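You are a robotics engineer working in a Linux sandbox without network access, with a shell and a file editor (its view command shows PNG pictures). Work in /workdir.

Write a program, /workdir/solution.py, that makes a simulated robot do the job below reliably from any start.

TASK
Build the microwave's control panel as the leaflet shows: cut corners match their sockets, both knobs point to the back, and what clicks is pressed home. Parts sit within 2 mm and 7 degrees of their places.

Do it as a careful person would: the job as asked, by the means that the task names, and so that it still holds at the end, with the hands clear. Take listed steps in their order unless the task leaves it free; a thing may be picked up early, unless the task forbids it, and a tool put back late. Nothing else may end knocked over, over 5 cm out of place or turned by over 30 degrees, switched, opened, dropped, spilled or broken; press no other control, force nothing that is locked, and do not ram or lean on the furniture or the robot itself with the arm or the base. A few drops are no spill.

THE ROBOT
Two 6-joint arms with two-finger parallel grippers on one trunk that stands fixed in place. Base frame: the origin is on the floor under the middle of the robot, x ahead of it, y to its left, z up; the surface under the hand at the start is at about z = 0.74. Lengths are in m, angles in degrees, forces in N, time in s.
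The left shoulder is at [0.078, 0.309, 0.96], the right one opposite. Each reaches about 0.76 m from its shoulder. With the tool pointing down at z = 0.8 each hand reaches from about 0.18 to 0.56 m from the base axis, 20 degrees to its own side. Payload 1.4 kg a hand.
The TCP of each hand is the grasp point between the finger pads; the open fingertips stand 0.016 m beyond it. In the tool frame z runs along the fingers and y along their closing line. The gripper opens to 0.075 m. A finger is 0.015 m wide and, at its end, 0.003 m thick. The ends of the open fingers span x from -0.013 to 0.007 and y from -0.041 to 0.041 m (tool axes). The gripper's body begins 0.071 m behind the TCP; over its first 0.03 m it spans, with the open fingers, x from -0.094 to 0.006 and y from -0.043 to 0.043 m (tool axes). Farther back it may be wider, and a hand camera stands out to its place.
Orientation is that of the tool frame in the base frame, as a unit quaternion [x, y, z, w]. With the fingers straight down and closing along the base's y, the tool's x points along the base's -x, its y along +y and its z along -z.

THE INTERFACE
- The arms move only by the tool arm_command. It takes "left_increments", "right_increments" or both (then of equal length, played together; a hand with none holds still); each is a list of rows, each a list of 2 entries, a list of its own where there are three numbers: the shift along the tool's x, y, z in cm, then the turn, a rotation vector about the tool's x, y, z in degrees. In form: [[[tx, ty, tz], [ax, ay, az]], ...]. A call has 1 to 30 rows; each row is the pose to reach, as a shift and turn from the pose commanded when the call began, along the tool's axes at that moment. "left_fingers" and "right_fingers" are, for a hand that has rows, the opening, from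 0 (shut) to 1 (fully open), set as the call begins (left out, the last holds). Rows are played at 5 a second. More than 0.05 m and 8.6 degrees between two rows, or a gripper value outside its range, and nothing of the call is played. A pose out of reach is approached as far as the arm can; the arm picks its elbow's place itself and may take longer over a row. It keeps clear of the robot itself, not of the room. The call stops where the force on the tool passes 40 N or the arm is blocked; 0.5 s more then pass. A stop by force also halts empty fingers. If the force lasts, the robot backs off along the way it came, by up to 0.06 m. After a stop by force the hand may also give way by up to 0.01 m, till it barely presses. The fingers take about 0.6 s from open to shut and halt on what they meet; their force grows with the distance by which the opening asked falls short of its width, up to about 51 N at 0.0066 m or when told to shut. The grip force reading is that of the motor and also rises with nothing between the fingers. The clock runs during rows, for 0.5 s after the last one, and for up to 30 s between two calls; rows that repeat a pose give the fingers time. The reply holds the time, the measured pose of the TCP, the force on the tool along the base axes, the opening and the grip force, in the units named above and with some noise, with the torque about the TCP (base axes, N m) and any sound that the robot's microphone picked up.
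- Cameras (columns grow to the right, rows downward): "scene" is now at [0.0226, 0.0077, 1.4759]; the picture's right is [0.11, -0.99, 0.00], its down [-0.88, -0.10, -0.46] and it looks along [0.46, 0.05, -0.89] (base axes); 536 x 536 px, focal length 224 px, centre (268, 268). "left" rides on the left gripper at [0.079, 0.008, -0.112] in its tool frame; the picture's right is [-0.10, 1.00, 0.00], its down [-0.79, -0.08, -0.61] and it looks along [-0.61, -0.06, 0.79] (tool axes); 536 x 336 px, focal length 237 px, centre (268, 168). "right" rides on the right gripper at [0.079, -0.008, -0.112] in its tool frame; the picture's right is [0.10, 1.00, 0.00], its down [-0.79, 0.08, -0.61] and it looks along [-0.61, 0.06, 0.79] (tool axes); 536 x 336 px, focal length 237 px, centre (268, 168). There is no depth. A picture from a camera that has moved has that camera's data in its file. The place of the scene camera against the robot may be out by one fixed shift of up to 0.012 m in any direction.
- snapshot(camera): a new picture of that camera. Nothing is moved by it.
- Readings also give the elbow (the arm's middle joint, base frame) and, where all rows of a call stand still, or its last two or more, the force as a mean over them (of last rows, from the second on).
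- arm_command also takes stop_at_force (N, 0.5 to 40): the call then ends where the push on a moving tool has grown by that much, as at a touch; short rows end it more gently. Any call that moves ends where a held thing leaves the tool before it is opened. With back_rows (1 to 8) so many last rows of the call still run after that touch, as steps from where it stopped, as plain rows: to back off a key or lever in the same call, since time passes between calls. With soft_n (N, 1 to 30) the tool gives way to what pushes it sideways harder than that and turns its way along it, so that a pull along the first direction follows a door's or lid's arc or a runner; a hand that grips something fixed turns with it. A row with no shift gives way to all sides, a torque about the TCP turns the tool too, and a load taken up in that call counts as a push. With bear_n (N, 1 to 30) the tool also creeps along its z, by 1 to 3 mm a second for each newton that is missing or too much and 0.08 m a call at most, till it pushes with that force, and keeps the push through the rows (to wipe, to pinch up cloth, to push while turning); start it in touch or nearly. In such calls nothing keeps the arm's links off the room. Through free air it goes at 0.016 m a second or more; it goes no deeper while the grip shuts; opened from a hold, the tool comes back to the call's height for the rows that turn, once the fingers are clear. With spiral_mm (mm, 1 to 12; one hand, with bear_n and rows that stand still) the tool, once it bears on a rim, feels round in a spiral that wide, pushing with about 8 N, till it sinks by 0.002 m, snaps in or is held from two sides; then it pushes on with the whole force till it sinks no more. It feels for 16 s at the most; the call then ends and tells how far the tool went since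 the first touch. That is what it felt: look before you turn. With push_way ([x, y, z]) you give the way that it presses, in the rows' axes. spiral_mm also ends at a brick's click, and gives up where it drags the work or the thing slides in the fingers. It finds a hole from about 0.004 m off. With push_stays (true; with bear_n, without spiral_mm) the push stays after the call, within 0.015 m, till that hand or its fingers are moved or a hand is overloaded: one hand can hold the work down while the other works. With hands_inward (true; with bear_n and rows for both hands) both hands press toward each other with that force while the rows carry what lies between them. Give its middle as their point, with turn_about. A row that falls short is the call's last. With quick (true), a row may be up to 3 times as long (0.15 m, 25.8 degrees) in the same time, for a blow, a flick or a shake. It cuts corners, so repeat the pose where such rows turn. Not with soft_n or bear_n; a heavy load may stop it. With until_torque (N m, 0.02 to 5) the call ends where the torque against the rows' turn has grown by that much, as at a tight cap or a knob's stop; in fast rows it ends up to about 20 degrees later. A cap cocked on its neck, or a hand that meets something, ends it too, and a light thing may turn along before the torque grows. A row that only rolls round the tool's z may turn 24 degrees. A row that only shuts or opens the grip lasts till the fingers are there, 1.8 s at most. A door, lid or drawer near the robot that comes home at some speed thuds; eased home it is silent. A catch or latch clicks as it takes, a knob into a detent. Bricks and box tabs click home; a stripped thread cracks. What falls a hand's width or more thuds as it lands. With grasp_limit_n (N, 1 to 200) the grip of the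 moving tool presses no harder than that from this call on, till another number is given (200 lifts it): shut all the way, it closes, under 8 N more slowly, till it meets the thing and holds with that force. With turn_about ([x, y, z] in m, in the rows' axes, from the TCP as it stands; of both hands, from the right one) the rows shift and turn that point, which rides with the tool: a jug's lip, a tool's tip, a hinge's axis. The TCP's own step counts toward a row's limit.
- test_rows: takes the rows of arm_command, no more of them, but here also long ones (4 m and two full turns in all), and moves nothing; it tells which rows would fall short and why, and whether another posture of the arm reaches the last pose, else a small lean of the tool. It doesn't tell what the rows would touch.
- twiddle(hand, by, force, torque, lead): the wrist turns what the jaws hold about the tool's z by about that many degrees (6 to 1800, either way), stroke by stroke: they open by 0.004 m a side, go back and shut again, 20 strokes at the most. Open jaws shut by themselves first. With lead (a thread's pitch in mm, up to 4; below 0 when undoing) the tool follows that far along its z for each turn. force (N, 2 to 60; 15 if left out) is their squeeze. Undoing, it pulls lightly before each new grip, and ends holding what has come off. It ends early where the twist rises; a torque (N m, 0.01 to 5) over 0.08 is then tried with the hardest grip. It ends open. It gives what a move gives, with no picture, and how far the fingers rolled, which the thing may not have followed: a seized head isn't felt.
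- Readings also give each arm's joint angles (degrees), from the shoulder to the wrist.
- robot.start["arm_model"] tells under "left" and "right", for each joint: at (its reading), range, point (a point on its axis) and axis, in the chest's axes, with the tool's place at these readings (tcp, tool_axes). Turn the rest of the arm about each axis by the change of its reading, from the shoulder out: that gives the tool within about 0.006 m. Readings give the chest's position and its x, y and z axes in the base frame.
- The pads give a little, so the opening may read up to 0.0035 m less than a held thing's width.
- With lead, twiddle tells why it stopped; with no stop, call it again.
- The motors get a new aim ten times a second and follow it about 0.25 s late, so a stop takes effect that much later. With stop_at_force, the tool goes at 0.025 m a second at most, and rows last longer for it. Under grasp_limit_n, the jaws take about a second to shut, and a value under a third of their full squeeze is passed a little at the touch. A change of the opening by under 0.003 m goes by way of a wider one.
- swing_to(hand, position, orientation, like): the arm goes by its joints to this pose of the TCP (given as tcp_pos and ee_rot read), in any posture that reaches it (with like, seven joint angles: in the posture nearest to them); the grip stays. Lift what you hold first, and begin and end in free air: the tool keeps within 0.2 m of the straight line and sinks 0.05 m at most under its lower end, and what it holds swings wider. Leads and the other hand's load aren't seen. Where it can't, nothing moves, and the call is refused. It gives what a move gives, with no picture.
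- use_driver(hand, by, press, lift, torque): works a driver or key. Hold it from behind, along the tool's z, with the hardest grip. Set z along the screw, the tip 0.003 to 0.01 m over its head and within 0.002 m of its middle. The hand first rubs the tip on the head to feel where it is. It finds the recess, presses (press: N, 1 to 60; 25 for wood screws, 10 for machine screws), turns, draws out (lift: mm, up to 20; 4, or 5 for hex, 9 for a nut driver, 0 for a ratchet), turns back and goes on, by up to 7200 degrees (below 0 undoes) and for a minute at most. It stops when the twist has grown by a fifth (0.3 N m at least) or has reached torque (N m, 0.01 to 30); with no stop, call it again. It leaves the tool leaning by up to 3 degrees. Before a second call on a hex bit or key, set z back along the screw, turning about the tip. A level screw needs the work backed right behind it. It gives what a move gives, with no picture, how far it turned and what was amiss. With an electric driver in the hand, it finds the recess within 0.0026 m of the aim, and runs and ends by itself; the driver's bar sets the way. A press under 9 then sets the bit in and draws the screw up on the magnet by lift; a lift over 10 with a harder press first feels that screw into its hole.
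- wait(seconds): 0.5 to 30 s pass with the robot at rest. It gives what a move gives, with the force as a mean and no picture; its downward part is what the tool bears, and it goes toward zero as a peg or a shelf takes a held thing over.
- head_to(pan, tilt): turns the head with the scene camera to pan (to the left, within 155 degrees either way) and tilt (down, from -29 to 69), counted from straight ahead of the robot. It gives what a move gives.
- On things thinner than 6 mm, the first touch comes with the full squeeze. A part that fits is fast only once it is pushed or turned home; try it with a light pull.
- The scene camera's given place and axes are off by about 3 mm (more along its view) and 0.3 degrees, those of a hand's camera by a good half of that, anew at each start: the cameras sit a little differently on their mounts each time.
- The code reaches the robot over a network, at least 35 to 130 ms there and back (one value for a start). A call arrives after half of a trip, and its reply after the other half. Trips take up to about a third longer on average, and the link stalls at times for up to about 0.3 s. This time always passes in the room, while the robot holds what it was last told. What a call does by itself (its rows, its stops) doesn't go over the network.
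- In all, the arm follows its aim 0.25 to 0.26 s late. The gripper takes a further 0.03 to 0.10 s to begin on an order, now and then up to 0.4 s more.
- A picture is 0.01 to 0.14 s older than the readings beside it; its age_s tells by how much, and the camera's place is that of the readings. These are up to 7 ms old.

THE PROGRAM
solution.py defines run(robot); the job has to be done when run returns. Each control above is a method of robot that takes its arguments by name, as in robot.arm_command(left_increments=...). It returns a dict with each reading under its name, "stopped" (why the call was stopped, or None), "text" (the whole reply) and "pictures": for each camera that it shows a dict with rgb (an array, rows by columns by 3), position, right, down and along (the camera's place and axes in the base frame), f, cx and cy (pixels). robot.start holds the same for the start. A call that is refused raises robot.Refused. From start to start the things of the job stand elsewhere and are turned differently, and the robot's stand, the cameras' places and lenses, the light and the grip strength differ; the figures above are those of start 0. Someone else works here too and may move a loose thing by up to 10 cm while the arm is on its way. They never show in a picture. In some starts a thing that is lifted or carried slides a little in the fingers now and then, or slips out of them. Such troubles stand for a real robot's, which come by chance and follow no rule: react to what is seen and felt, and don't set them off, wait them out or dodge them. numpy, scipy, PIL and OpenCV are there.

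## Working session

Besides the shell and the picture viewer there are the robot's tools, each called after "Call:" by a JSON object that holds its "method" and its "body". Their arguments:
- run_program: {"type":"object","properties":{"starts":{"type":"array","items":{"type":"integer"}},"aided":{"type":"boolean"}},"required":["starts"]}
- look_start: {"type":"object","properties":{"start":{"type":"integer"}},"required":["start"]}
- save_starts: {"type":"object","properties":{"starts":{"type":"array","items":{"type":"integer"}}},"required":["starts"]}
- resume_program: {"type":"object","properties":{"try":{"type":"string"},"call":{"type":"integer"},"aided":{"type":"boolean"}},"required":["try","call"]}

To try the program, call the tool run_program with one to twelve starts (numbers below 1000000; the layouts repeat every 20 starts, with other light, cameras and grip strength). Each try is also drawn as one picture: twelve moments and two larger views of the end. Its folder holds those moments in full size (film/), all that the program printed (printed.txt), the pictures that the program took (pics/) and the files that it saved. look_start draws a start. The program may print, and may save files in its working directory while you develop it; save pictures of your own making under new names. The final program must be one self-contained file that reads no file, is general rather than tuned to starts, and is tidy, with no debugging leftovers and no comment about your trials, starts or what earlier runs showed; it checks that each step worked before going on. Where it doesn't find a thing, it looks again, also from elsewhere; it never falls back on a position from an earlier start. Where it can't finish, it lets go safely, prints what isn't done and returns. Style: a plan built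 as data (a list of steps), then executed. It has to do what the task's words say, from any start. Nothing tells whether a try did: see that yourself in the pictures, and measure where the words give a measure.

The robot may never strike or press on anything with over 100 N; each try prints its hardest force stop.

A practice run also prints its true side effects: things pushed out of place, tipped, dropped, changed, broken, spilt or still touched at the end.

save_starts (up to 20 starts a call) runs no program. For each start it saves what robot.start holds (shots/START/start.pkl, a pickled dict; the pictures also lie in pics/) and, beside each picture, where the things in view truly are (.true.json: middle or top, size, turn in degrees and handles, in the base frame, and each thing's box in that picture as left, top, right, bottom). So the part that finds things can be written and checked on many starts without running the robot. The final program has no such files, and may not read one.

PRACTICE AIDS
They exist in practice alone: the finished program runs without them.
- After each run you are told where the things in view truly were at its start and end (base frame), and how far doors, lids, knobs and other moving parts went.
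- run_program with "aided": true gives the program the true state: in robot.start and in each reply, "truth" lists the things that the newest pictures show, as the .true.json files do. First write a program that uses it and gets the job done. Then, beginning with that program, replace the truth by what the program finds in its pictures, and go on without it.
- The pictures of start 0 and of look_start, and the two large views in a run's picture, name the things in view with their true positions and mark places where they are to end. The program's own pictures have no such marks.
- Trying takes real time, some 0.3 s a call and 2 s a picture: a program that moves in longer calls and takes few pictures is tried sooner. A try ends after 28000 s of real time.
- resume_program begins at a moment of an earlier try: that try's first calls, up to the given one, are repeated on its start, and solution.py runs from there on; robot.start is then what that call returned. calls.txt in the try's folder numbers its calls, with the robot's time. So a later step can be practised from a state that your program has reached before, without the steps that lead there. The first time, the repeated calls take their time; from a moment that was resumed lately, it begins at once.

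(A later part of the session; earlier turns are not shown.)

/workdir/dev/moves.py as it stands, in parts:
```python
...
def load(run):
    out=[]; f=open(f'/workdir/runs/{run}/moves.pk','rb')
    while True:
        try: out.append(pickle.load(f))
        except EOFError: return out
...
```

```bash
cd /workdir && cat src/h_planning.py src/i_routes.py src/j_handling.py
```

```text
# ---------------------------------------------------------------- planning moves

CELL, GRID_CORNER, GRID_SIZE = 1.0, np.array([0.0, -800.0]), (900, 1600)
TRUNK = Shape([prism(span(-200, 150, -420, 420), 0, 170, 'black')], 0)


class Terrain:
    """The height of what stands on the table, each thing widened by a margin."""

    def __init__(self, board, placed, margin=4.0):
        self.heights = np.zeros(GRID_SIZE, 'f4')
        solids = [apply(T, np.vstack(solid[:2])) for shape, T in [(TRUNK, np.eye(4)), *placed] + ([] if board is None else
                  [(BOARD, board), (CLIPS, board), (BOLT_TABS, board)]) for solid in shape.solids]
        for corners in sorted(solids, key=lambda corners: corners[:, 2].max()):
            outline = (corners[:, None, :2] + disc(2 * margin, corners=8)).reshape(-1, 2)
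            cells = np.round((outline - GRID_CORNER)[:, ::-1] / CELL * 8).astype('i4')
            cv2.fillConvexPoly(self.heights, cv2.convexHull(cells), float(corners[:, 2].max()), shift=3)

    def under(self, points):
        cells = np.round((points[..., :2] - GRID_CORNER) / CELL).astype(int).clip(0, np.array(GRID_SIZE) - 1)
        return self.heights[cells[..., 0], cells[..., 1]]

    def clearance(self, T, points):
        """How far the points of a body at these poses stay above the things, or above the bare table."""
        world = apply(T, points)
        return (world[..., 2] - self.under(world)).min(-1)


def lattice(*axes):
    return np.stack(np.meshgrid(*axes), -1).reshape(-1, 3).astype(float)


HAND_POINTS = np.vstack([lattice([74, 86, 98], [-20, 0, 20], [-106, -134]), lattice([10, 30, 50], [-8, 8], [-108]),
                         lattice([-100, -70, -40, -15, 8], [-46, -23, 0, 23, 46], [-64]), lattice([-75, -12], [-30, 30], [-150, -220])])
FINGER_POINTS = np.array([(x, y, z) for z, back, front, thick in ((16, -7, 5, 3.3), (8, -12, 5.5, 4.3), (0, -17, 6, 5.3), (-14, -26, 7, 7),
                          (-26, -41, 7, 12), (-38, -56, 7, 17), (-52, -73, 7, 22))
                          for x in (back, (back + front) / 2, front) for y in (0, thick)], float)
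PAD = np.array([(x, 0, z) for z in range(16, 0, -1) for x in np.linspace(-7 - 0.62 * (16 - z), 4.6, 12)])


def finger_points(opening):
    half = FINGER_POINTS + [0, opening / 2, 0]
    return np.vstack([half, half * [1, -1, 1]])


def hand_points(opening):
    return np.vstack([HAND_POINTS, finger_points(opening)])


def foot_points(kind):
    width, depth = kind.size[:2]
    return lattice(np.linspace(-width / 2, width / 2, int(width / 11) + 2), np.linspace(-depth / 2, depth / 2, int(depth / 11) + 2), [0])


def travel(arm, goal, terrain, opening=None, headroom=22.0):
    """Goes to a pose by the joints, raised wherever the hand or its load would come near something."""
    if arm.leeway(goal) < -4:
        raise Trouble(f'the {arm.side} arm does not reach there')
    ends = np.array([arm.joints, arm.joints_at(goal)])
    count = int(np.abs(ends[1] - ends[0]).max() / 1.0) + 2
    path = np.linspace(*ends, count)
    points = hand_points(arm.opening) if opening is None else np.vstack([hand_points(arm.opening), hand_points(opening)])
    if arm.held is not None:
        points = np.vstack([points, apply(arm.in_hand, foot_points(arm.held.kind))])
    points = (points[:, None] + [(0, 0, 0), (7, 7, 0), (-7, -7, 0), (7, -7, 0), (-7, 7, 0)]).reshape(-1, 3)
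    poses = arm.pose_at(path)
    along = np.r_[0, np.cumsum(np.linalg.norm(np.diff(apply(poses, points[::20]), axis=0), axis=2).max(1))]
    wanted = np.minimum(headroom, 4 + 0.5 * np.minimum(along, along[-1] - along))
    lift = np.zeros(count)
    for _ in range(3):
        lift += np.maximum(0, wanted - terrain.clearance(arm.pose_at(lifted(path, lift)), points))
        lift = (lift - 0.4 * np.maximum(0, np.abs(along - along[:, None]) - 25)).max(1).clip(0, 160)
    path = np.vstack([lifted(path, lift), ends[1]])
    if not arm.allows(path[np.linspace(0, count, 9).astype(int)[1:]]):
        raise Trouble(f'the {arm.side} arm has no clear way there')
    arm.follow(path, opening)


def lifted(joints, height):
    """The joint angles with the hand raised by about that height from the shoulder, keeping its direction."""
    reach = UPPER_ARM * np.sin(np.radians(joints[:, 1])) + FOREARM * np.sin(np.radians(joints[:, 1] + joints[:, 2] - FOREARM_BEND))
    angle = np.degrees(height / np.maximum(reach, 150))
    joints = joints + np.outer(angle, [0, -1, 0, 1, 0, 0])
    joints[:, 3] = np.minimum(joints[:, 3], JOINT_HIGH[3] - 5)
    return joints


# ---------------------------------------------------------------- choosing grips and places to change grip

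PITCHES = (-20, -6, 8, 16, 23, 30, 37, 43, 48, 53)
SPOTS = lattice(np.arange(250, 680, 40), np.arange(-440, 441, 40), [0])
HOP = 1.0


def grasp(grip, pitch):
    """The tool pose, in the part's frame, with the pads about the grip's point and the fingertips at their height."""
    R = pointing(grip.heading, pitch)
    pad = PAD @ R.T
    lowest = pad[:, 2].min()
    middle = pad[pad[:, 2] < lowest + 6].mean(0)
    return frame([grip.x - middle[0], -middle[1], grip.tip - lowest], R)


def strain(arm, T, opening, terrain):
    """What it costs to have the hand at these poses; infinite where it is out of reach or would touch something."""
    cost = np.full(len(T), np.inf)
    index = np.flatnonzero(arm.leeway(T) > 3)
    T = T[index]
    leeway = np.minimum(arm.leeway(T), arm.leeway(raised(T, 30)) + 3)
    body = terrain.clearance(T, HAND_POINTS)
    pitch = np.degrees(np.arcsin(-T[:, 2, 0]))
    cramped = np.maximum(0, 230 - apart(T @ frame(-WRIST_TO_TCP), arm.root)) / 100
    clear = (leeway > 3) & (body > 3) & (terrain.clearance(T, finger_points(opening)) > 0)
    cost[index[clear]] = (((pitch - 19) / 42) ** 2 + np.maximum(0, 1 - leeway / 18) + np.maximum(0, 1 - body / 20) + cramped)[clear]
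    return cost


@dataclass(eq=False)
class Hold:
    """A way to hold a part: the arm, the tool's pose in the part's frame, the grip and the cost of going on from there."""
    arm: Arm
    tool: np.ndarray
    grip: Grip
    onward: float = np.inf


class Ground:
    """The table as it is for one part: what else stands there, and the spots where the part could be set down."""

    def __init__(self, bench, kind, others):
        self.kind = kind
        self.table, self.sockets, self.room = (Terrain(bench.board, others, margin) for margin in (3.0, 0.5, 16.0))

    def free_spots(self):
        spots = frame(SPOTS[:, None], yaw=np.arange(0, self.kind.period, 30)).reshape(-1, 4, 4)
        feet = apply(spots, foot_points(self.kind))
        return spots[((self.room.under(feet) == 0) & (feet[..., 0] > 215) & (feet[..., 0] < 710) & (np.abs(feet[..., 1]) < 520)).all(1)]

    def staging(self, hold, spots):
        return strain(hold.arm, spots @ hold.tool, min(hold.grip.width + 0.9 * hold.grip.room, FULL_OPENING), self.table)

    def hidden(self, pose, camera):
        """Whether something stands between the camera and the part."""
        line = np.linspace(apply(pose, [0, 0, 0.7 * min(self.kind.size[2], 22)]), camera[:3, 3], 40)
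        return (line[:, 2] < self.sockets.under(line)).any()

    def rests(self, hold, origin, spots=None, onward=0.0):
        """The best spots to set the held part down: cost, pose and that it is no seat."""
        spots = self.free_spots() if spots is None else spots
        costs = self.staging(hold, spots) + onward + apart(spots, origin) / 1000
        return [(costs[i], spots[i], False) for i in np.argsort(costs)[:12] if np.isfinite(costs[i])]


class Routes(Ground):
    """The cheapest ways to bring a part to one of its seats, setting it down on the table to change grip where that helps."""

    def __init__(self, bench, kind, others, seats):
        super().__init__(bench, kind, others)
        self.seats, self.spots, self.from_spot = seats, None, None
        self.holds = [Hold(arm, grasp(grip, pitch), grip) for arm in bench.arms for grip in kind.grips for pitch in PITCHES]
        for hold in self.holds:
            hold.onward = self.seating(hold).min()

    def seating(self, hold):
        tools = self.seats @ hold.tool
        tight = self.table.clearance(tools, finger_points(hold.grip.width + 7)) < 0
        return 1.5 * strain(hold.arm, tools, hold.grip.width + 2.5, self.sockets) + 1.4 * tight * (self.kind is not FUSE)

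    def widen(self):
        """Adds the ways that lead over the table. Tells whether that is news."""
        if self.spots is not None:
            return False
        self.spots = self.free_spots()
        costs = np.array([self.staging(hold, self.spots) for hold in self.holds])
        onward = np.array([hold.onward for hold in self.holds])
        for _ in range(4):
            self.from_spot = (costs + onward[:, None]).min(0) + HOP * (3 if self.kind is FUSE else 1)
            onward = np.minimum(onward, (costs + self.from_spot).min(1, initial=np.inf))
        for hold, cost in zip(self.holds, onward):
            hold.onward = cost
        return True

    def picks(self, pose):
        """Ways to take the part up, the best first: cost, hold and opening. Fingers set askew turn the part as they shut."""
        found = []
        skews = np.array([0.0] if self.kind in (FUSE, FASCIA) or self.kind.round else [0, -10, 10, -20, 20, -32, 32])
        for hold in self.holds:
            for room, price in ((1, 0), (0.7, 0.3), (0.45, 0.8)) if np.isfinite(hold.onward) else ():
                openings = np.minimum(hold.grip.width + room * hold.grip.room + 0.3 * np.abs(skews), FULL_OPENING)
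                for skew, opening in zip(skews, openings):
                    tool = frame(yaw=skew) @ hold.tool
                    if hold.arm.leeway(pose @ tool) > 3:
                        cost = strain(hold.arm, (pose @ tool)[None], opening, self.table)[0] + price + (abs(skew) / 9) ** 1.3
                        cost += 0.7 * self.hidden(pose, pose @ tool @ hold.arm.given_mount)
                        found.append((cost + hold.onward, Hold(hold.arm, tool, hold.grip), opening))
        found = sorted((entry for entry in found if np.isfinite(entry[0])), key=lambda entry: entry[0])
        return self.picks(pose) if (not found or found[0][0] > HOP + 0.3) and self.widen() else found

    def puts(self, hold, origin):
        """Where to take the held part, the best first: cost, pose and whether that is a seat."""
        found = [(cost, pose, True) for cost, pose in zip(self.seating(hold), self.seats) if np.isfinite(cost)]
        if not found or min(entry[0] for entry in found) > HOP + 0.6:
            self.widen()
            found += self.rests(hold, origin, self.spots, self.from_spot)
        return sorted(found, key=lambda entry: entry[0])


# ---------------------------------------------------------------- looking about

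CALIBRATION_VIEWS = ((0, -10, 15, 230, 33), (30, -45, 10, 200, 30), (60, 25, 22, 190, 40), (80, 0, 0, 200, 22), (10, -15, 38, 180, 58),
                     (-10, -85, 22, 180, 45), (70, 0, 5, 290, 42), (90, 50, 20, 170, 42))
SURVEY_VIEWS = ((0, 10, 85, 80, 0, 0), (55, 5, 95, 70, 0, 0), (30, 25, 75, 65, 0, 0), (0, 30, 70, 60, 0, 0), (-30, 15, 85, 70, 0, 0),
                (-55, 0, 100, 75, 0, 0), (-50, 0, 100, 75, 0, -60))


def placed(things):
    return [(thing.kind.shape, thing.pose) for thing in things]


def terrain_of(bench, margin=4.0):
    held = [arm.held for arm in bench.arms]
    return Terrain(bench.board, placed(thing for thing in bench.things if thing not in held), margin)


def park(bench, arm):
    home = np.array([48 * arm.outward, 0, 100, 65, 0, 0.0])
    if np.abs(arm.joints - home).max() > 6:
        travel(arm, arm.pose_at(home), terrain_of(bench), headroom=50)


def make_way(bench, arm):
    for other in bench.arms:
        if other is not arm:
            park(bench, other)


def viewpoint(arm, target, heading, pitch, distance, lean):
    """The tool pose whose camera sees the target from that distance, on a line that leans so far from the vertical."""
    R = pointing(heading, pitch)
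    eye = target + distance * (turn(2, heading) @ turn(1, -lean))[:, 2]
    return frame(eye - R @ arm.mount[:3, 3], R)


def take_bearings(bench):
    """Finds the board and calibrates both arms on it."""
    for arm in bench.arms:
        bench.find_mount(arm)
        park(bench, arm)
    for arm in bench.arms:
        s = arm.outward
        for y, heading in ((30, -10), (-60, -25), (120, 0)):
            if bench.board is None:
                travel(arm, viewpoint(arm, np.array([520, s * y, 0]), s * heading, 15, 290, 32), terrain_of(bench))
                bench.look(arm)
        for y, heading, pitch, distance, lean in CALIBRATION_VIEWS:
            target = apply(bench.board, [-s * y, 0, 0])
            for more in range(0, 30, 5):
                T = viewpoint(arm, target, s * heading, pitch + more, distance, min(lean + more, 60))
                if arm.leeway(T) > 8:
                    travel(arm, T, terrain_of(bench), headroom=70)
                    bench.look(arm)
                    break
        park(bench, arm)
    bench.board_sigmas = (0.01, 0.01, 0.001)


def look_around(bench):
    for arm in bench.arms:
        make_way(bench, arm)
        for joints in SURVEY_VIEWS:
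            travel(arm, arm.pose_at(np.array(joints) * [arm.outward, 1, 1, 1, -arm.outward, -arm.outward]), terrain_of(bench), headroom=70)
            bench.survey(bench.look(arm))


# ---------------------------------------------------------------- taking up and setting down

HOVER = 45.0


def spread(*sigmas):
    return np.diag(np.array(sigmas, float) ** 2)


def along_sight(eye, pose, sigma):
    """The covariance of a shift of the pose along the line of sight."""
    ray = np.r_[unit(apply(inv(pose), eye)), 0, 0, 0]
    return sigma ** 2 * np.outer(ray, ray)


def refine(view, camera, kind, pose, doubt, blockers=(), reaches=(4, 2.5)):
    """Updates a part's pose and its covariance from a picture taken at that camera pose.

    Also gives the fit's support, which is not a number where too little of the part shows.
    """
    T = inv(camera) @ pose
    size_bias = along_sight(camera[:3, 3], pose, 0.4 * T[2, 3] ** 2 / (view.focus * kind.size[:2].mean()))
    prior = np.linalg.inv(doubt)
    fit = fit_edges(view, kind.shape, T, prior, blockers, reaches, bias=size_bias + spread(0.05, 0.05, 0.05, 0.3, 0.3, 0.1))
    return camera @ fit.pose, np.linalg.inv(prior + fit.information), fit.support if fit.count > 30 else np.nan


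def nearest_turn(kind, pose, like):
    """The same placing of a symmetric part, turned to be closest to another."""
    angle = yaw_of(like) - yaw_of(pose)
    return pose @ frame(yaw=angle - wrap(angle, kind.period))


def reachable(arm, T, height):
    path = np.vstack([np.linspace(arm.joints, arm.joints_at(raised(T, height + 60)), 5)[1:], arm.joints_at(raised(T, np.array([height, 0])))])
    return arm.allows(path)


def rise(arm, height):
    """Lifts the hand straight up, or as nearly so as the arm reaches."""
    T = raised(arm.pose, height)
    if arm.leeway(T) > 0:
        arm.glide(T, learn=False)
    else:
        arm.follow(lifted(arm.joints[None], np.array([height])), pace=0.6, learn=False)


def inspect(bench, arm, thing):
    """Looks at a loose part from close by, and returns the view if it lies as known."""
    kind, view = thing.kind, bench.look(arm)
    neighbours = [other for other in bench.things if other is not thing and 20 < apart(bench.place_of(other), thing.pose) < 120]
    fit = recognise(view, kind, thing.pose, bench.in_the_way(view, neighbours))
    note('  inspect', fit.pose[:3, 3], yaw_of(fit.pose), fit.support, truth_at(fit.pose, 25))  #D
    if fit.support < 0.6:
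        bench.forget(thing, thing.pose)
        bench.survey(view)
        raise Trouble(f'the {kind.name} is not where it was')
    before, thing.pose = thing.pose, nearest_turn(kind, fit.pose, thing.pose)
    thing.score, thing.distance = fit.support, 200
    if abs(wrap(yaw_of(thing.pose) - yaw_of(before))) > 12:
        raise Trouble(f'the {kind.name} lies another way round')
    return view


def pick(bench, thing, choices):
    """Takes a part up in the first of these ways that the robot allows, and returns the hold as it turned out."""
    kind = thing.kind
    for cost, hold, opening in choices[:12]:
        make_way(bench, hold.arm)
        if reachable(hold.arm, thing.pose @ hold.tool, HOVER):
            break
    else:
        raise Trouble(f'no hand can take the {kind.name}')
    arm = hold.arm
    note('PICK', kind.name, thing.pose[:2, 3], yaw_of(thing.pose), arm.side, 'cost', cost, 'width', hold.grip.width, 'opening', opening, 'pitch', np.degrees(np.arcsin(-hold.tool[2, 0])), 'heading', wrap(yaw_of(thing.pose @ hold.tool) - 180))  #D
    travel(arm, raised(thing.pose @ hold.tool, HOVER), terrain_of(bench), opening)
    view = inspect(bench, arm, thing)
    doubt = along_sight(view.pose[:3, 3], thing.pose, 1.0 if view.anchored else 2.0) + spread(0.5, 0.5, 0.3, 0.6, 0.6, 2)
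    pose = view.to_arm @ thing.pose
    blockers = [other for other in bench.things if other is not thing and 20 < apart(other.pose, pose) < 120]

    def follow_up(motion):
        view = bench.look(arm, anchor=False)
        new, new_doubt, support = refine(view, view.pose, kind, pose, doubt + motion, bench.in_the_way(view, blockers))
        note('  track', gap(pose, new), support, 'z', new[2, 3], 'tool', gap(new @ hold.tool, arm.pose))  #D
        if support < 0.4:
            raise Trouble(f'lost sight of the {kind.name}')
        return new, new_doubt

    arm.settle(raised(level(pose, pose[2, 3]) @ hold.tool, 14), 2.5, 4)
    pose, doubt = follow_up(spread(0.5, 0.5, 0.3, 0.1, 0.1, 0.3))
    for _ in range(3):
        arm.settle(level(pose, pose[2, 3]) @ hold.tool, 1.8, 1.1)
        pose, doubt = follow_up(spread(0.4, 0.4, 0.25, 0.1, 0.1, 0.3))
        miss = arm.pose[:3, 3] - (pose @ hold.tool)[:3, 3]
        if np.hypot(*miss[:2]) < 2.5 and abs(miss[2]) < 1.5:
            break
    arm.grip(0)
    note('  gripped', arm.opening, arm.reply[f'{arm.side}_grasp_force'])  #D
    if abs(arm.opening + 1.3 - hold.grip.width) > 3.5:
        raise Trouble(f'the fingers missed the {kind.name}')
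    pose = squeezed(kind, hold.grip, pose, arm.pose)
    pose, doubt = follow_up(spread(1.5, 1.5, 0.2, 0.5, 0.5, 1 if kind is FASCIA else 4))
    arm.held, arm.in_hand, arm.hand_doubt = thing, inv(arm.pose) @ pose, doubt
    rise(arm, 25)
    check_hold(arm, bench.look(arm, anchor=False))
    return Hold(arm, inv(arm.in_hand), hold.grip)


def squeezed(kind, grip, pose, tool):
    """Where shutting fingers leave a part: midway between them and, unless it is round, square to them."""
    middle = frame([grip.x, 0, grip.tip])
    pose = frame(-tool[:3, 1] * (inv(tool) @ pose @ middle)[1, 3] * [1, 1, 0]) @ pose
    return pose if kind.round else pose @ middle @ frame(yaw=wrap(yaw_of(tool @ frame(yaw=90)) - yaw_of(pose), 90)) @ inv(middle)


def check_hold(arm, view):
    """Measures anew how the part sits in the hand; it may have slid down, or turned about the line between the pads."""
    kind = arm.held.kind
    if arm.opening < 3:
        raise Trouble(f'the {kind.name} slipped out')
    doubt = arm.hand_doubt + spread(0.25, 0.25, 0.25, 0.7, 0.7, 0.5)
    best = refine(view, arm.mount, kind, arm.in_hand, doubt)
    if best[2] < 0.72:
        down, pivot = np.r_[arm.pose[2, :3], 0, 0, 0], carry_over(frame([0, 0, 11]))[:, 4]
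        slides = carry_over(inv(arm.in_hand)) @ np.c_[down, pivot]
        doubt = doubt + slides @ spread(2, 4) @ slides.T
        others = [refine(view, arm.mount, kind, arm.in_hand @ nudge(slides @ (drop, swing)), doubt)
                  for drop in (0, -3, -6, -10) for swing in (0, -7, 7, -15, 15)]
        best = max([best, *others], key=lambda found: np.nan_to_num(found[2]) + 0.07 * (found is best))
    note('  in hand', gap(arm.in_hand, best[0]), best[2], 'opening', arm.opening)  #D
    if best[2] < 0.45:
        raise Trouble(f'the {kind.name} has shifted in the fingers')
    arm.in_hand, arm.hand_doubt = best[:2]


def let_go(bench, hold, pose):
    """Opens the fingers as far as there is room and rises straight up, leaving the part at that pose."""
    arm, terrain = hold.arm, terrain_of(bench, margin=1.5)
    tool = raised(pose @ inv(arm.in_hand), 3)
    openings = np.minimum(hold.grip.width + hold.grip.room * np.array([0.7, 0.5, 0.35, 0.2]), FULL_OPENING)
    arm.grip(next((opening for opening in openings if terrain.clearance(tool, finger_points(opening)) > 0), openings[-1]))
    thing, arm.held = arm.held, None
    thing.pose = pose
    rise(arm, 32)
    return thing


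def put(bench, hold, spot):
    """Sets the held part down on the table."""
    arm = hold.arm
    note('PUT', spot[:2, 3], yaw_of(spot))  #D
    travel(arm, raised(spot, 20) @ inv(arm.in_hand), terrain_of(bench))
    view = bench.look(arm)
    check_hold(arm, view)
    down = view.to_arm @ spot @ inv(arm.in_hand)
    arm.work([(4, raised(down, 2), 0 * UP), (3, down, -2.5 * UP), (2, down, -2.5 * UP), (2, down, 0 * UP)], foot_of(hold))
    note('  down', gap(view.to_arm @ spot, arm.pose @ arm.in_hand))  #D
    let_go(bench, hold, level(inv(view.to_arm) @ arm.pose @ arm.in_hand))


def foot_of(hold):
    """The point of the held part's foot that lies under the fingers, in the tool's frame."""
    return apply(hold.arm.in_hand, [hold.grip.x, 0, 0])
```

```bash
cd /workdir && cat src/k_seating.py src/l_job.py dev/dbg.py dev/x_full.py dev/sm.py dev/lg.sh dev/show.py
```

```text
# ---------------------------------------------------------------- seating parts


@dataclass
class Step:
    """One part of the leaflet.

    x: its place along the board; foot: its foot's height over the board when home; entry: that height when it first meets its seat;
    way: how it is brought in; plug: the size of what has to mate; clicks: whether it clicks home.
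    """
    kind: Kind
    x: float
    foot: float
    entry: float
    way: callable
    plug: tuple = None
    clicks: bool = True

    @property
    def mouth(self):
        return self.entry - self.foot

    def seats(self, board):
        return board @ frame([self.x, 0, self.foot], yaw=np.arange(0, 360, self.kind.period))


def shove(pose, force=0.0, along=(0, 0), rows=2):
    """A stroke in the seat's frame: the part goes to the pose while it is pressed down and pushed sideways."""
    return rows, pose, np.array([*along, -force], float)


def canted(step, corner, offset, height):
    """The part at its seat's mouth with one corner dipped, drawn back from that corner by the offset."""
    plug = np.array(step.plug or step.kind.size[:2])
    dip = 3.0 if step.kind.round else 0.11 * plug.min()
    slope = np.degrees(np.arctan(np.minimum(np.clip(dip, 1.5, 3.0) / plug, 0.22))) * corner
    return nudge([*(-offset * corner), step.mouth + height, -slope[1], slope[0], 0])


def corner_first(step, sense, offset):
    """Ways in that dip one corner, slide it against the seat's walls and then stand the part up; errors of some mm don't matter."""
    for corner in np.array([(1, -1), (-1, 1), (-1, -1), (1, 1)]) * (0.71 if step.kind.round else 1):
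        along = sense * unit(corner)
        yield canted(step, corner, sense * offset, 7), [
            shove(canted(step, corner, sense * offset, -0.5), 3.5, rows=4), shove(canted(step, corner, -0.6 * sense, -1), 3.5, 3 * along, 5),
            shove(canted(step, corner, -0.6 * sense, -1.5), 3.5, 3 * along), shove(frame([0, 0, step.mouth - 3]), 4, 1.5 * along, 4),
            shove(frame(), 7, rows=4), shove(frame(), 7)]


def into_socket(step):
    return corner_first(step, 1, 2.6)


def over_peg(step):
    return corner_first(step, -1, 2.0 if not step.kind.round else 1.5)


def straight_down(step):
    """Ways in that come down level, at first on the spot and then a little to either side."""
    for x in (0, 0, 1.2, -1.2, 0, 2, -2, 0):
        yield frame([x, 0, step.mouth + 3]), [shove(frame([x, 0, step.mouth - 1]), 2, rows=4), shove(frame([0, 0, step.mouth - 2]), 3),
                                              shove(frame(), 7, rows=6), shove(frame(), 7)]


def measure(bench, arm, pose, learn=False):
    """A view, and by how much the held part misses the pose in it."""
    view = bench.look(arm, learn=learn)
    check_hold(arm, view)
    miss = gap(pose, view.pose @ inv(arm.mount) @ arm.in_hand)
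    note('  MISS', view.anchored, miss, truth_at(pose))  #D
    return view, miss


def gauge(arm, view, height):
    """Corrects the held part's distance from the camera, knowing that its foot rests at that height."""
    camera = view.pose[:3, 3]
    part = view.pose @ inv(arm.mount) @ arm.in_hand
    sight = unit(apply(part, [0, 0, 8]) - camera)
    shift = sight * (height - part[2, 3]) / sight[2]
    note('  gauge', shift @ sight)  #D
    if np.linalg.norm(shift) < 5:
        arm.in_hand = arm.mount @ inv(view.pose) @ frame(0.8 * shift) @ part
        arm.hand_doubt = spread(0.3, 0.3, 0.3, 0.7, 0.7, 0.7)


def latched(sounds):
    return sounds[-1:] == ['snap']


def seat(bench, hold, step, goal):
    """Brings the held part into its seat, presses it and lets it go; raises Trouble if it does not go in."""
    arm = hold.arm
    note('SEAT', yaw_of(goal), 'pitch', np.degrees(np.arcsin(-hold.tool[2, 0])), 'heading', wrap(yaw_of(goal @ hold.tool) - 180), 'leeway', arm.leeway(goal @ hold.tool), 'tip', apply(hold.tool, PAD)[:, 2].min())  #D
    travel(arm, raised(goal, step.mouth + 16) @ inv(arm.in_hand), terrain_of(bench))
    view, _ = measure(bench, arm, goal, learn=True)
    checkpoint(bench)  #D
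    terrain = terrain_of(bench, margin=1.0)

    def awkwardness(way):
        tool = goal @ way[1][0][1] @ inv(arm.in_hand)
        squeeze = terrain.clearance(raised(tool, 1), hand_points(arm.opening + 1.5)) < 0
        return 3 * squeeze + 6 * (arm.leeway(tool) < 1) + unit(way[1][1][2][:2]) @ inv(arm.in_hand)[:2, 0]

    def work(strokes):
        arm.work([(rows, view.to_arm @ goal @ pose @ inv(arm.in_hand), goal[:3, :3] @ force) for rows, pose, force in strokes], foot_of(hold))

    for start, strokes in sorted(step.way(step), key=awkwardness):
        note(' way', gap(frame(), start), strokes[1][2])  #D
        for _ in range(3):
            arm.settle(view.to_arm @ goal @ start @ inv(arm.in_hand), 1.0, 2.5)
            view, miss = measure(bench, arm, goal @ start)
            if np.hypot(*miss[:2]) < 1.5:
                break
        work(strokes + [shove(frame(), 2, rows=3)])
        view, miss = measure(bench, arm, goal)
        if latched(bench.sounds) or miss[2] < step.mouth - 2.3 and np.hypot(*miss[:2]) < 3.5:
            break
        if np.hypot(*miss[:2]) < 7 and step.kind is not FUSE:
            gauge(arm, view, goal[2, 3] + step.mouth)
        rise(arm, 10)
    else:
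        raise Trouble(f'the {step.kind.name} does not go in')
    if HOOK: HOOK(bench, arm, hold, goal, work, step)  #D
    for force in (14, 24):
        if step.clicks and not latched(bench.sounds):
            work([shove(frame(), force, rows=5), shove(frame(), force), shove(frame(), 2, rows=4)])
            measure(bench, arm, goal)
    let_go(bench, hold, goal).fitted = True


def poke(bench, point, force=20.0):
    """Presses on a point with the shut fingertips."""
    terrain = terrain_of(bench, margin=1.0)
    tools = np.array([grasp(Grip(0, heading, 0, 0), pitch) for heading in range(-90, 91, 30) for pitch in PITCHES])
    tips = np.array([PAD[(PAD @ tool[2, :3]).argmin()] for tool in tools])
    tools = frame(point - apply(tools, tips[:, None])[:, 0]) @ tools
    costs = np.array([strain(arm, raised(tools, 3), 0, terrain) + np.abs(gap(arm.pose, tools)[:, 3:]).sum(1) / 300
                      + (apart(arm.pose, frame(point)) > 100) for arm in bench.arms])
    for side, i in np.column_stack(np.unravel_index(np.argsort(costs, None)[:8], costs.shape)):
        arm = bench.arms[side]
        make_way(bench, arm)
        if np.isfinite(costs[side, i]) and reachable(arm, tools[i], 20):
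            break
    else:
        raise Trouble('no hand can press there')
    note('POKE', point, arm.side, 'pitch', np.degrees(np.arcsin(-tools[i][2, 0])), 'heading', wrap(yaw_of(tools[i]) - 180))  #D
    travel(arm, raised(tools[i], 18), terrain_of(bench), 0)
    tool = bench.look(arm, learn=False).to_arm @ tools[i]
    arm.settle(raised(tool, 6), 1.0, 2.5)
    arm.work([(4, tool, -3 * UP), (8, tool, -force * UP), (2, tool, -force * UP), (5, tool, 0 * UP)], tips[i])
    note('  poked', gap(tool, arm.pose))  #D
    rise(arm, 30)
    return arm


def check_seat(bench, arm, thing):
    """Looks how a part that has been let go sits, and returns by how much it misses its place."""
    view = bench.look(arm, learn=False)
    others = bench.in_the_way(view, [other for other in bench.things if other.fitted and other is not thing])
    pose, _, support = refine(view, view.pose, thing.kind, thing.pose, spread(1, 1, 2, 2, 2, 2), others)
    note('  AFTER', gap(thing.pose, pose), support, truth_at(thing.pose))  #D
    return gap(thing.pose, pose), support


# ---------------------------------------------------------------- the job

PLAN = [
    Step(FUSE, -18, 4.7, 13, straight_down),
    Step(BUZZER, 50, 0, RIM, into_socket),
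    Step(RELAY, -74, 0, RIM, into_socket),
    Step(DISPLAY, -114, 0, RIM, into_socket),
    Step(TIMER, 14, 0, RIM, into_socket),
    Step(SELECTOR, -44, 0, RIM, into_socket),
    Step(SWITCH, 74, 0, RIM, into_socket),
    Step(SWITCH, 98, 0, RIM, into_socket),
    Step(PLUNGER, 126, 0, RIM, into_socket),
    Step(START_KEY, 98, 9, 13.4, over_peg, (12, 20)),
    Step(STOP_KEY, 74, 9, 13.4, over_peg, (12, 20)),
    Step(FASCIA, 0, 7.5, 20.8, straight_down),
    Step(BEZEL, -114, 20.4, 23.5, into_socket, (42.8, 18.3)),
    Step(SMALL_KNOB, -44, 24.5, 34, over_peg, (6, 6)),
    Step(LARGE_KNOB, 14, 24.5, 34, over_peg, (6, 6)),
]


def look_at(bench, spot, wanted):
    """Looks at a spot on the table from close by and from several sides, until something that is wanted shows."""
    arm = min(bench.arms, key=lambda arm: apart(arm.root, spot) + 0.5 * apart(arm.pose, spot))
    make_way(bench, arm)
    target = np.r_[spot[:2, 3], 0]
    toward = np.degrees(np.arctan2(*(target - arm.root[:3, 3])[1::-1]))
    for swing in (0, 45, -45):
        poses = [viewpoint(arm, target, toward + swing, pitch, 260, pitch + 18) for pitch in (15, 25, 35, 45, 0, -15)]
        pose = next((pose for pose in poses if arm.leeway(pose) > 5 and reachable(arm, pose, 0)), None)
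        if pose is not None:
            travel(arm, pose, terrain_of(bench), FULL_OPENING, headroom=50)
            bench.survey(bench.look(arm))
            if wanted():
                return


def find(bench, kind):
    """The likeliest loose part of that kind; if none is known, it is looked for where it was last and then everywhere."""
    def candidates():
        return [thing for thing in bench.loose() if thing.kind is kind]

    if kind in bench.missed:
        spot = bench.missed.pop(kind)
        if not any(apart(thing.pose, spot) < 120 and thing.score > 0.6 for thing in candidates()):
            look_at(bench, spot, lambda: any(apart(thing.pose, spot) < 120 for thing in candidates()))
    if not candidates():
        look_around(bench)
    if not candidates():
        raise Trouble(f'the {kind.name} is nowhere to be seen')
    return max(candidates(), key=worth)


def others_than(bench, thing):
    return placed(other for other in bench.things if other is not thing)


def first_reachable(hold, choices):
    for _, pose, is_seat in choices:
        if reachable(hold.arm, pose @ hold.tool, 25):
            return pose, is_seat
    raise Trouble('the hand can take its part nowhere')


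def bring(bench, step, thing):
    """Takes a part to its seat, changing grip on the table as often as needed. Returns the arm that seated it."""
    for _ in range(5):
        routes = Routes(bench, step.kind, others_than(bench, thing), step.seats(bench.board))
        hold = pick(bench, thing, routes.picks(thing.pose))
        pose, is_seat = first_reachable(hold, routes.puts(hold, thing.pose))
        if is_seat:
            bench.sounds.clear()
            seat(bench, hold, step, pose)
            return hold.arm
        put(bench, hold, pose)
    raise Trouble(f'the {step.kind.name} comes no nearer to its seat')


def set_down(bench, arm):
    """Puts a held part on the nearest free spot of the table."""
    kind, here = arm.held.kind, arm.pose @ arm.in_hand
    hold = Hold(arm, inv(arm.in_hand), min(kind.grips, key=lambda grip: abs(grip.width - arm.opening)))
    put(bench, hold, first_reachable(hold, Ground(bench, kind, others_than(bench, arm.held)).rests(hold, here))[0])


def recover(bench):
    """Gets the hands free and clear after trouble."""
    for arm in bench.arms:
        if arm.held is not None and arm.opening > 4:
            rise(arm, 25)
            set_down(bench, arm)
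        elif arm.held is not None:
            bench.forget(arm.held, arm.pose @ arm.in_hand)
            arm.held = None
        if terrain_of(bench).clearance(arm.pose, hand_points(arm.opening)) < 15:
            arm.grip(min(arm.opening + 6, FULL_OPENING))
            rise(arm, 35)


def carry_out(bench, step):
    for _ in range(7):
        try:
            thing = find(bench, step.kind)
            arm = bring(bench, step, thing)
            check_seat(bench, arm, thing)
            if step.clicks and not latched(bench.sounds):
                arm = poke(bench, apply(thing.pose, [0, 0, step.kind.size[2]]))
                check_seat(bench, arm, thing)
            return
        except Trouble as trouble:
            note('TROUBLE', trouble)  #D
            recover(bench)
    raise Trouble(f'the {step.kind.name} could not be fitted')


import pickle, time, os
np.set_printoptions(precision=2, suppress=True, linewidth=220)
DBG = dict(calls=0, views=0, truth={}, t0=time.time(), last=[])
def fmt(a):
    if isinstance(a, (float, np.floating)): return f'{a:.2f}'
    if isinstance(a, (list, tuple)): return '[' + ' '.join(fmt(x) for x in a) + ']'
    if isinstance(a, np.ndarray): return '[' + ' '.join(f'{x:.2f}' for x in a.ravel()) + ']'
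    return str(a)
def note(*a):
    with open('log.txt', 'a') as f: f.write(f"c{DBG['calls']} v{DBG['views']} " + ' '.join(fmt(x) for x in a) + '\n')
def gist(reply):
    return [l for l in reply['text'].split('\n') if l and not l.startswith(('left_', 'right_', 'chest', 'head')) and 'joints allow' not in l and 'stops so far' not in l]
def trace_call(arm, reply):
    DBG['calls'] += 1
    odd = gist(reply)[1:]
    if odd: note('TEXT', odd)
def trace_truth(r):
    DBG['calls'] += 1
    DBG['last'] = r.get('truth') or []
    if 'heard' in r['text']: note('SNAPSHOT TEXT', [l for l in r['text'].split('\n') if 'heard' in l])
    for t in DBG['last']: DBG['truth'][(t['name'], tuple(np.round(t['centre'][:2], 2)))] = t
def trace_view(bench, arm, view):
    DBG['views'] += 1
    ok, png = cv2.imencode('.png', view.rgb.astype('u1'))
    pickle.dump(dict(png=png, f=view.focus, pose=view.pose, side=arm.side, mount=arm.mount, opening=arm.opening, board=bench.board, truth=DBG['last'], anchored=view.anchored,
                     held=None if arm.held is None else (arm.held.kind.name, arm.in_hand), things=[(t.kind.name, bench.place_of(t), t.fitted) for t in bench.things]), open(f"v{DBG['views']:03d}.pkl", 'wb'))
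def report(bench):
    for t in bench.things: note('THING', t.kind.name, t.pose[:3, 3], yaw_of(t.pose), t.score, t.distance)
    pickle.dump(list(DBG['truth'].values()), open('truth.pk', 'wb'))
    print(len(bench.things), 'things; missing', [k.name for k in KINDS if sum(t.kind is k for t in bench.things) < 1 + (k is SWITCH)], 'cpu', round(time.process_time()), 'real', round(time.time() - DBG['t0']))
def state_of(bench):
    arms = [{k: v for k, v in a.__dict__.items() if k not in ('robot', 'reply', 'held', 'sounds')} for a in bench.arms]
    return dict(arms=arms, board=bench.board, board_sigmas=bench.board_sigmas, covariance=bench.covariance, things=[(t.kind.name, t.pose, t.score, t.distance, t.fitted) for t in bench.things],
                held=[None if a.held is None else bench.things.index(a.held) for a in bench.arms], calls=DBG['calls'], views=DBG['views'], extra=getattr(bench, 'extra', None))
def checkpoint(bench):
    pickle.dump(state_of(bench), open(f"ck{DBG['calls']:04d}.pk", 'wb')); note('CHECKPOINT')
def restore(bench, path):
    s = pickle.load(open(path, 'rb')); K = {k.name: k for k in KINDS}
    bench.board, bench.board_sigmas, bench.covariance = s['board'], s['board_sigmas'], s['covariance']
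    bench.things = [Thing(K[n], *rest) for n, *rest in s['things']]
    for a, d, h in zip(bench.arms, s['arms'], s['held']): a.__dict__.update(d); a.held = None if h is None else bench.things[h]
    DBG['calls'], DBG['views'] = s['calls'], s['views']
    return s

def resumed(robot, path):
    bench = object.__new__(Bench); bench.robot = robot; bench.rng = np.random.default_rng(0); bench.sounds = []; bench.missed = {}
    bench.arms = [object.__new__(Arm) for _ in range(2)]
    for a in bench.arms: a.robot = robot; a.reply = robot.start; a.load = np.zeros(6); a.sounds = bench.sounds
    restore(bench, '/workdir/runs/' + path)
    for a in bench.arms: a.read(robot.start)
    return bench
def trace_move(arm, before, aims, path, moved, learn):
    with open('moves.pk', 'ab') as f: pickle.dump(dict(side=arm.side, before=before, aims=aims, goal=path[-1], q=arm.q, joints=arm.joints, way=arm.way, moved=moved, learn=learn, call=DBG['calls'], held=arm.held is not None), f)
def truth_at(goal, r=14):
    return [(t['name'][-6:], np.array(t['centre']) * 1000, np.array(t['foot_top_z']) * 1000, t['yaw'], t['tilt']) for t in DBG['last'] if apart(frame(np.array(t['centre']) * 1000), goal) < r]
HOOK = None
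def run(robot):
    bench = Bench(robot)
    done = 0
    try:
        take_bearings(bench)
        look_around(bench)
        checkpoint(bench)
        for step in PLAN:
            carry_out(bench, step)
            done += 1
            checkpoint(bench)
        for arm in bench.arms:
            park(bench, arm)
    except Exception as e:
        import traceback
        note('CRASH', traceback.format_exc())
        print('CRASH', repr(e)[:100])
    print(done, 'done; cpu', round(time.process_time()), 'real', round(time.time() - DBG['t0']))
"""sm.py RUN.. : one line per pick"""
import sys,re
for run in sys.argv[1:]:
    print('==',run); out=''
    for l in open(f'/workdir/runs/{run}/log.txt'):
        m=re.match(r'c(\d+) v(\d+) +(\S+) ?(.*)',l)
        if not m: continue
        c,v,k,r=m.groups(); n=[float(x) for x in re.findall(r'-?\d+\.?\d*',r)]
        if k=='PICK':
            if out: print(out)
            out=f"c{c} v{v} {r.split(' [')[0][:10]} {'L' if ' left ' in r else 'R'}{n[3]:.1f}"
        elif k=='PUT': out+=' PUT'
        elif k=='SEAT': out+=f' SEAT(v{v} p{n[1]:.0f} h{n[2]:.0f})'
        elif k=='way': out+=' w'
        elif k=='gauge': out+=f' g{n[0]:.1f}'
        elif k=='TEXT': out+=' <'+r.strip('[]').replace('heard: ','')[:34]+'>'
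        elif k=='TROUBLE': out+=f' !c{c}v{v} {r[4:50]}!'
        elif k=='POKE': out+=' POKE'
        elif k=='NOTE': out+=' '+r[:60]
        elif k=='AFTER': out+=' A('+' '.join(f'{x:.1f}' for x in n[:7])+')'
        elif k=='CRASH': out+=' CRASH'
    print(out)
#!/bin/bash
# lg.sh RUN [extra exclusion]
grep -v "settle\|anchor \|in hand\|saw\|track\|CHECK\|recognise\|gone\| fuse 0\.${2:+\|$2}" /workdir/runs/$1/log.txt | sed 's/\.00\b//g; s/\([0-9]\.[0-9]\)[0-9]\b/\1/g' | cut -c1-190
"""show.py RUN scale crop v1 v2 ... : views with model overlays. crop = 'all' or 'tip' or y0,y1,x0,x1 ; suffix r on view = raw"""
import sys,pickle
sys.path[:0]=['/workdir','/workdir/dev']
from solution import *
from mont import mont
K={k.name:k for k in KINDS}
def load(run,n):
    d=pickle.load(open(f'/workdir/runs/{run}/v{int(n):03d}.pkl','rb'))
    rgb=cv2.imdecode(d['png'],1); hand=inv(d['mount'])
    v=View(dict(rgb=rgb,f=d['f'],cx=268,cy=168),d['pose'],[(fingers(d['opening']),hand),(palm(d['opening']),hand)])
    v.anchored=d['anchored']; v.to_arm=np.eye(4)
    return v,d
def draw(v,items,sc,crop=(0,336,0,536),label=''):
    y0,y1,x0,x1=crop
    im=cv2.resize(np.ascontiguousarray(v.rgb[y0:y1,x0:x1,::-1].astype('u1')),None,fx=sc,fy=sc,interpolation=cv2.INTER_CUBIC)
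    for shape,T,col in items:
        e=Edges(v,shape,inv(v.pose)@T,v.blockers)
        for p in (e.uv+0.5-[x0,y0])*sc: cv2.circle(im,(int(p[0]),int(p[1])),0 if sc<3 else 1,col,-1)
    im=np.ascontiguousarray(im[::-1,::-1]); cv2.putText(im,label,(3,14),0,0.5,(0,255,255),1)
    return im
if __name__=='__main__':
    run,sc,crop=sys.argv[1],float(sys.argv[2]),sys.argv[3]
    crop={'all':(0,336,0,536),'tip':(70,220,160,376),'wide':(40,260,100,436)}.get(crop) or tuple(map(int,crop.split(',')))
    ims=[]
    for n in sys.argv[4:]:
        v,d=load(run,n.rstrip('r'))
        items=[]
        if not n.endswith('r'):
            items=[(BOARD,d['board'],(255,255,0))]+[(K[k].shape,T,(255,0,255)) for k,T,f in d['things'] if not (d['held'] and d['held'][0]==k)]
            if d['held']: items.append((K[d['held'][0]].shape,v.pose@inv(d['mount'])@d['held'][1],(0,255,255)))
        ims.append(draw(v,items,sc,crop,n))
    mont(ims,max(1,min(len(ims),int(1600//ims[0].shape[1]))))
```

```bash
cd /workdir
ls runs | tail -12; ls runs/024_start1 | grep -v '^v[0-9]' | head -40; python3 dev/sm.py 024_start1 024_start2 | cut -c1-220
```

```text
016_start0
017_start0
018_start0
019_start0
020_start0
021_start0
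022_start0
023_start0
024_start1
024_start2
024_start3
024_start5
calls.txt
ck0103.pk
ck0123.pk
ck0150.pk
ck0166.pk
ck0184.pk
ck0202.pk
ck0213.pk
ck0229.pk
ck0253.pk
ck0272.pk
ck0291.pk
ck0340.pk
ck0362.pk
ck0378.pk
ck0392.pk
ck0413.pk
ck0436.pk
ck0453.pk
ck0481.pk
ck0498.pk
ck0526.pk
ck0543.pk
ck0573.pk
ck0594.pk
film
film.png
log.txt
moves.pk
pics
printed.txt
solution.py
== 024_start1
c107 v30 fuse L0.0 SEAT(v35 p16 h-87) w w A(0.6 0.9 2.7 -0.6 -0.1 -0.6 0.7) POKE A(0.6 1.6 2.0 0.8 0.2 -1.8 0.8)
c151 v46 buzzer L0.0 SEAT(v51 p18 h-90) w w <snap> A(0.3 0.4 0.5 0.7 2.8 -0.2 0.8)
c185 v59 relay L0.2 SEAT(v64 p31 h-1) w <snap> A(0.2 -0.2 0.2 0.9 -0.3 -0.3 0.8)
c214 v68 display mo L1.0 SEAT(v73 p42 h-88) w g0.9 w g0.5 w <snap> A(0.8 -0.5 -0.1 0.2 0.3 -0.2 0.8)
c254 v82 timer L1.0 SEAT(v87 p16 h-1) w A(0.0 0.3 0.2 -0.1 0.0 0.3 0.8) POKE A(-0.1 0.4 0.0 0.2 0.3 -0.5 0.8)
c292 v95 selector L2.1 PUT
c321 v102 selector L0.0 SEAT(v107 p16 h-90) w A(0.2 0.5 -0.2 1.0 0.7 -0.0 0.8) POKE A(0.0 0.5 0.2 0.8 0.3 -0.6 0.8)
c363 v115 microswitc L0.0 SEAT(v120 p24 h-90) w g-2.7 w <snap> A(-0.2 0.0 0.1 -0.3 0.5 -1.6 0.7)
c395 v126 microswitc R0.0 SEAT(v131 p16 h-0) w g-0.5 w <snap> A(-0.2 -0.2 0.6 -1.1 0.5 0.1 0.8)
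c437 v138 door plung R0.0 SEAT(v143 p15 h89) w A(-1.0 0.1 0.8 -0.1 2.8 0.6 0.8) POKE A(-0.3 -0.0 -0.2 -0.3 1.3 1.2 0.8)
c482 v153 start keyc R0.2 SEAT(v158 p30 h0) w A(-0.0 -0.1 -0.1 0.2 -0.8 -0.3 0.8) POKE A(0.1 -0.0 0.5 -0.3 -0.2 0.5 0.8)
c527 v168 stop keyca R1.2 SEAT(v173 p30 h-1) w g-0.3 w A(0.3 0.1 0.4 -6.5 -1.1 0.4 0.8) POKE A(0.5 0.2 0.5 -0.3 -0.9 0.8 0.8)
c576 v184 fascia L0.0 SEAT(v189 p16 h-1) w A(1.1 0.5 4.6 0.8 -1.8 -0.1 0.8) POKE <snap stops so far: 1, the hardest > !c618v196 left arm was stopped: stopped in row 11 (left ! <stops so far: 1, the hardest at 40> <stops 
== 024_start2
c110 v31 fuse L0.0 SEAT(v36 p16 h-96) w A(-0.5 0.6 1.7 -1.1 0.2 -0.4 0.7) POKE <snap> A(-0.5 0.5 0.6 0.3 -0.0 0.1 0.8)
c149 v44 buzzer L0.0 SEAT(v49 p25 h-60) w g-4.4 w g-0.7 w <snap> A(-0.0 -0.5 0.6 1.5 1.1 -0.2 0.8)
c187 v57 relay L0.0 SEAT(v62 p16 h-90) w A(-0.1 -0.0 -0.2 1.1 2.1 -1.2 0.8) POKE <snap> A(0.4 -0.3 0.5 -0.8 -0.5 -0.5 0.8)
c228 v70 display mo L0.0 SEAT(v75 p16 h-89) w <snap> A(0.6 -0.5 -0.3 1.5 0.1 -0.4 0.8)
c256 v80 timer L0.0 SEAT(v85 p22 h-90) w A(0.7 0.0 -0.7 1.2 0.5 0.6 0.8) POKE A(0.7 -0.3 -0.5 0.9 0.2 0.6 0.8)
c294 v93 selector L0.0 <left hand out of reach, approached> !c300v95 left arm was stopped: out of reach!
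c304 v95 selector L0.2 SEAT(v100 p8 h-90) w A(0.1 0.1 0.1 0.9 1.8 0.2 0.8) POKE A(0.1 0.1 -0.2 0.8 1.7 0.2 0.8)
c348 v108 microswitc L0.2 SEAT(v113 p30 h-1) w <snap> A(0.7 -0.5 0.9 -0.1 -2.1 0.5 0.8)
c373 v117 microswitc R0.0 !c376v118 microswitch is not where it was!
c381 v119 microswitc R0.0 SEAT(v124 p18 h90) w g-1.9 w <snap> A(0.4 0.5 1.0 1.6 -0.9 0.7 0.8)
c414 v130 door plung R0.0 SEAT(v135 p16 h89) w A(0.3 0.0 -1.0 -0.7 3.1 -0.1 0.8) POKE A(0.5 0.2 -0.1 -0.1 -1.2 0.1 0.8)
c452 v143 start keyc R0.0 SEAT(v149 p17 h89) w w g0.0 w A(-0.1 0.2 -0.7 -4.8 -1.3 -1.0 0.6) POKE A(-0.1 -0.2 -1.7 -4.2 -1.7 -2.0 0.6)
c519 v165 stop keyca R0.0 SEAT(v170 p16 h89) w A(-0.6 0.0 1.4 1.0 1.7 -0.2 0.8) POKE A(0.6 -0.4 -1.2 -0.6 1.5 1.1 0.8)
c563 v178 fascia L1.0 PUT
c583 v184 fascia L0.0 SEAT(v189 p16 h-91) w A(0.4 0.7 5.0 0.0 -0.7 -0.0 0.8) POKE A(0.4 -0.1 -1.6 0.3 0.1 0.6 0.5)
c623 v197 bezel R1.0 PUT
c647 v203 bezel L0.0 SEAT(v210 p23 h-92) w g-2.2 w <snap> A(-0.2 -0.5 1.1 -1.9 1.3 0.1 0.8)
c690 v216 small knob R1.0 PUT
c709 v222 small knob R0.2 SEAT(v227 p31 h57) w g-12.9 w g-0.5 CRASH
```

```bash
cd /workdir && ls shots/0 shots/0/pics; python3 - <<'E'
import json,glob
d=json.load(open(glob.glob('/workdir/shots/0/pics/*scene.true.json')[0]))
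for t in (d if isinstance(d,list) else d.get('things',d)): print(json.dumps(t)[:330])
E
```

```text
shots/0:
pics
start.pkl

shots/0/pics:
000_left.json
000_left.png
000_left.true.json
000_right.json
000_right.png
000_right.true.json
000_scene.json
000_scene.png
000_scene.true.json
{"name": "power selector", "centre": [0.571, 0.163, 0.758], "size": [0.03, 0.034, 0.035], "yaw": -176.0, "tilt": 0, "foot_top_z": [0.74, 0.775], "box": [240, 224, 249, 233]}
{"name": "clockwork timer", "centre": [0.347, 0.347, 0.758], "size": [0.042, 0.042, 0.035], "yaw": -66.0, "tilt": 0, "foot_top_z": [0.74, 0.775], "box": [178, 267, 192, 281]}
{"name": "stop keycap", "centre": [0.683, 0.011, 0.751], "size": [0.017, 0.025, 0.022], "yaw": 75.0, "tilt": 0, "foot_top_z": [0.74, 0.762], "box": [281, 207, 287, 215]}
{"name": "start keycap", "centre": [0.553, -0.163, 0.751], "size": [0.017, 0.025, 0.022], "yaw": 163.0, "tilt": 0, "foot_top_z": [0.74, 0.762], "box": [322, 236, 329, 242]}
{"name": "door plunger", "centre": [0.375, -0.255, 0.756], "size": [0.024, 0.034, 0.031], "yaw": -137.0, "tilt": 0, "foot_top_z": [0.74, 0.771], "box": [346, 277, 359, 290]}
{"name": "display module", "centre": [0.496, 0.216, 0.749], "size": [0.05, 0.028, 0.018], "yaw": -107.0, "tilt": 0, "foot_top_z": [0.74, 0.758], "box": [220, 237, 235, 249]}
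{"name": "relay", "centre": [0.37, 0.099, 0.748], "size": [0.016, 0.022, 0.017], "yaw": -9.0, "tilt": 0, "foot_top_z": [0.74, 0.757], "box": [250, 271, 257, 278]}
{"name": "buzzer", "centre": [0.342, 0.18, 0.747], "size": [0.016, 0.016, 0.014], "yaw": -49.0, "tilt": 0, "foot_top_z": [0.74, 0.754]}
{"name": "line fuse", "centre": [0.502, 0.342, 0.755], "size": [0.006, 0.032, 0.006], "yaw": -62.0, "tilt": 0, "foot_top_z": [0.752, 0.758]}
{"name": "microswitch", "centre": [0.383, -0.164, 0.748], "size": [0.012, 0.02, 0.016], "yaw": -18.0, "tilt": 0, "foot_top_z": [0.74, 0.756]}
{"name": "fascia", "centre": [0.618, -0.048, 0.748], "size": [0.32, 0.058, 0.016], "yaw": -90.0, "tilt": 0, "foot_top_z": [0.74, 0.756], "box": [258, 214, 338, 235]}
{"name": "display bezel", "centre": [0.754, -0.238, 0.746], "size": [0.052, 0.028, 0.011], "yaw": -159.0, "tilt": 0, "foot_top_z": [0.74, 0.751], "box": [337, 198, 349, 209]}
{"name": "small knob", "centre": [0.278, -0.018, 0.749], "size": [0.028, 0.028, 0.018], "yaw": -98.0, "tilt": 0, "foot_top_z": [0.74, 0.758], "box": [279, 298, 287, 307]}
{"name": "large knob", "centre": [0.547, -0.353, 0.749], "size": [0.038, 0.038, 0.018], "yaw": -42.0, "tilt": 0, "foot_top_z": [0.74, 0.758], "box": [369, 240, 381, 251]}
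{"name": "grooved block", "centre": [0.502, 0.342, 0.747], "size": [0.04, 0.016, 0.015], "yaw": -62.0, "tilt": 0, "foot_top_z": [0.74, 0.754], "box": [191, 235, 203, 243]}
```

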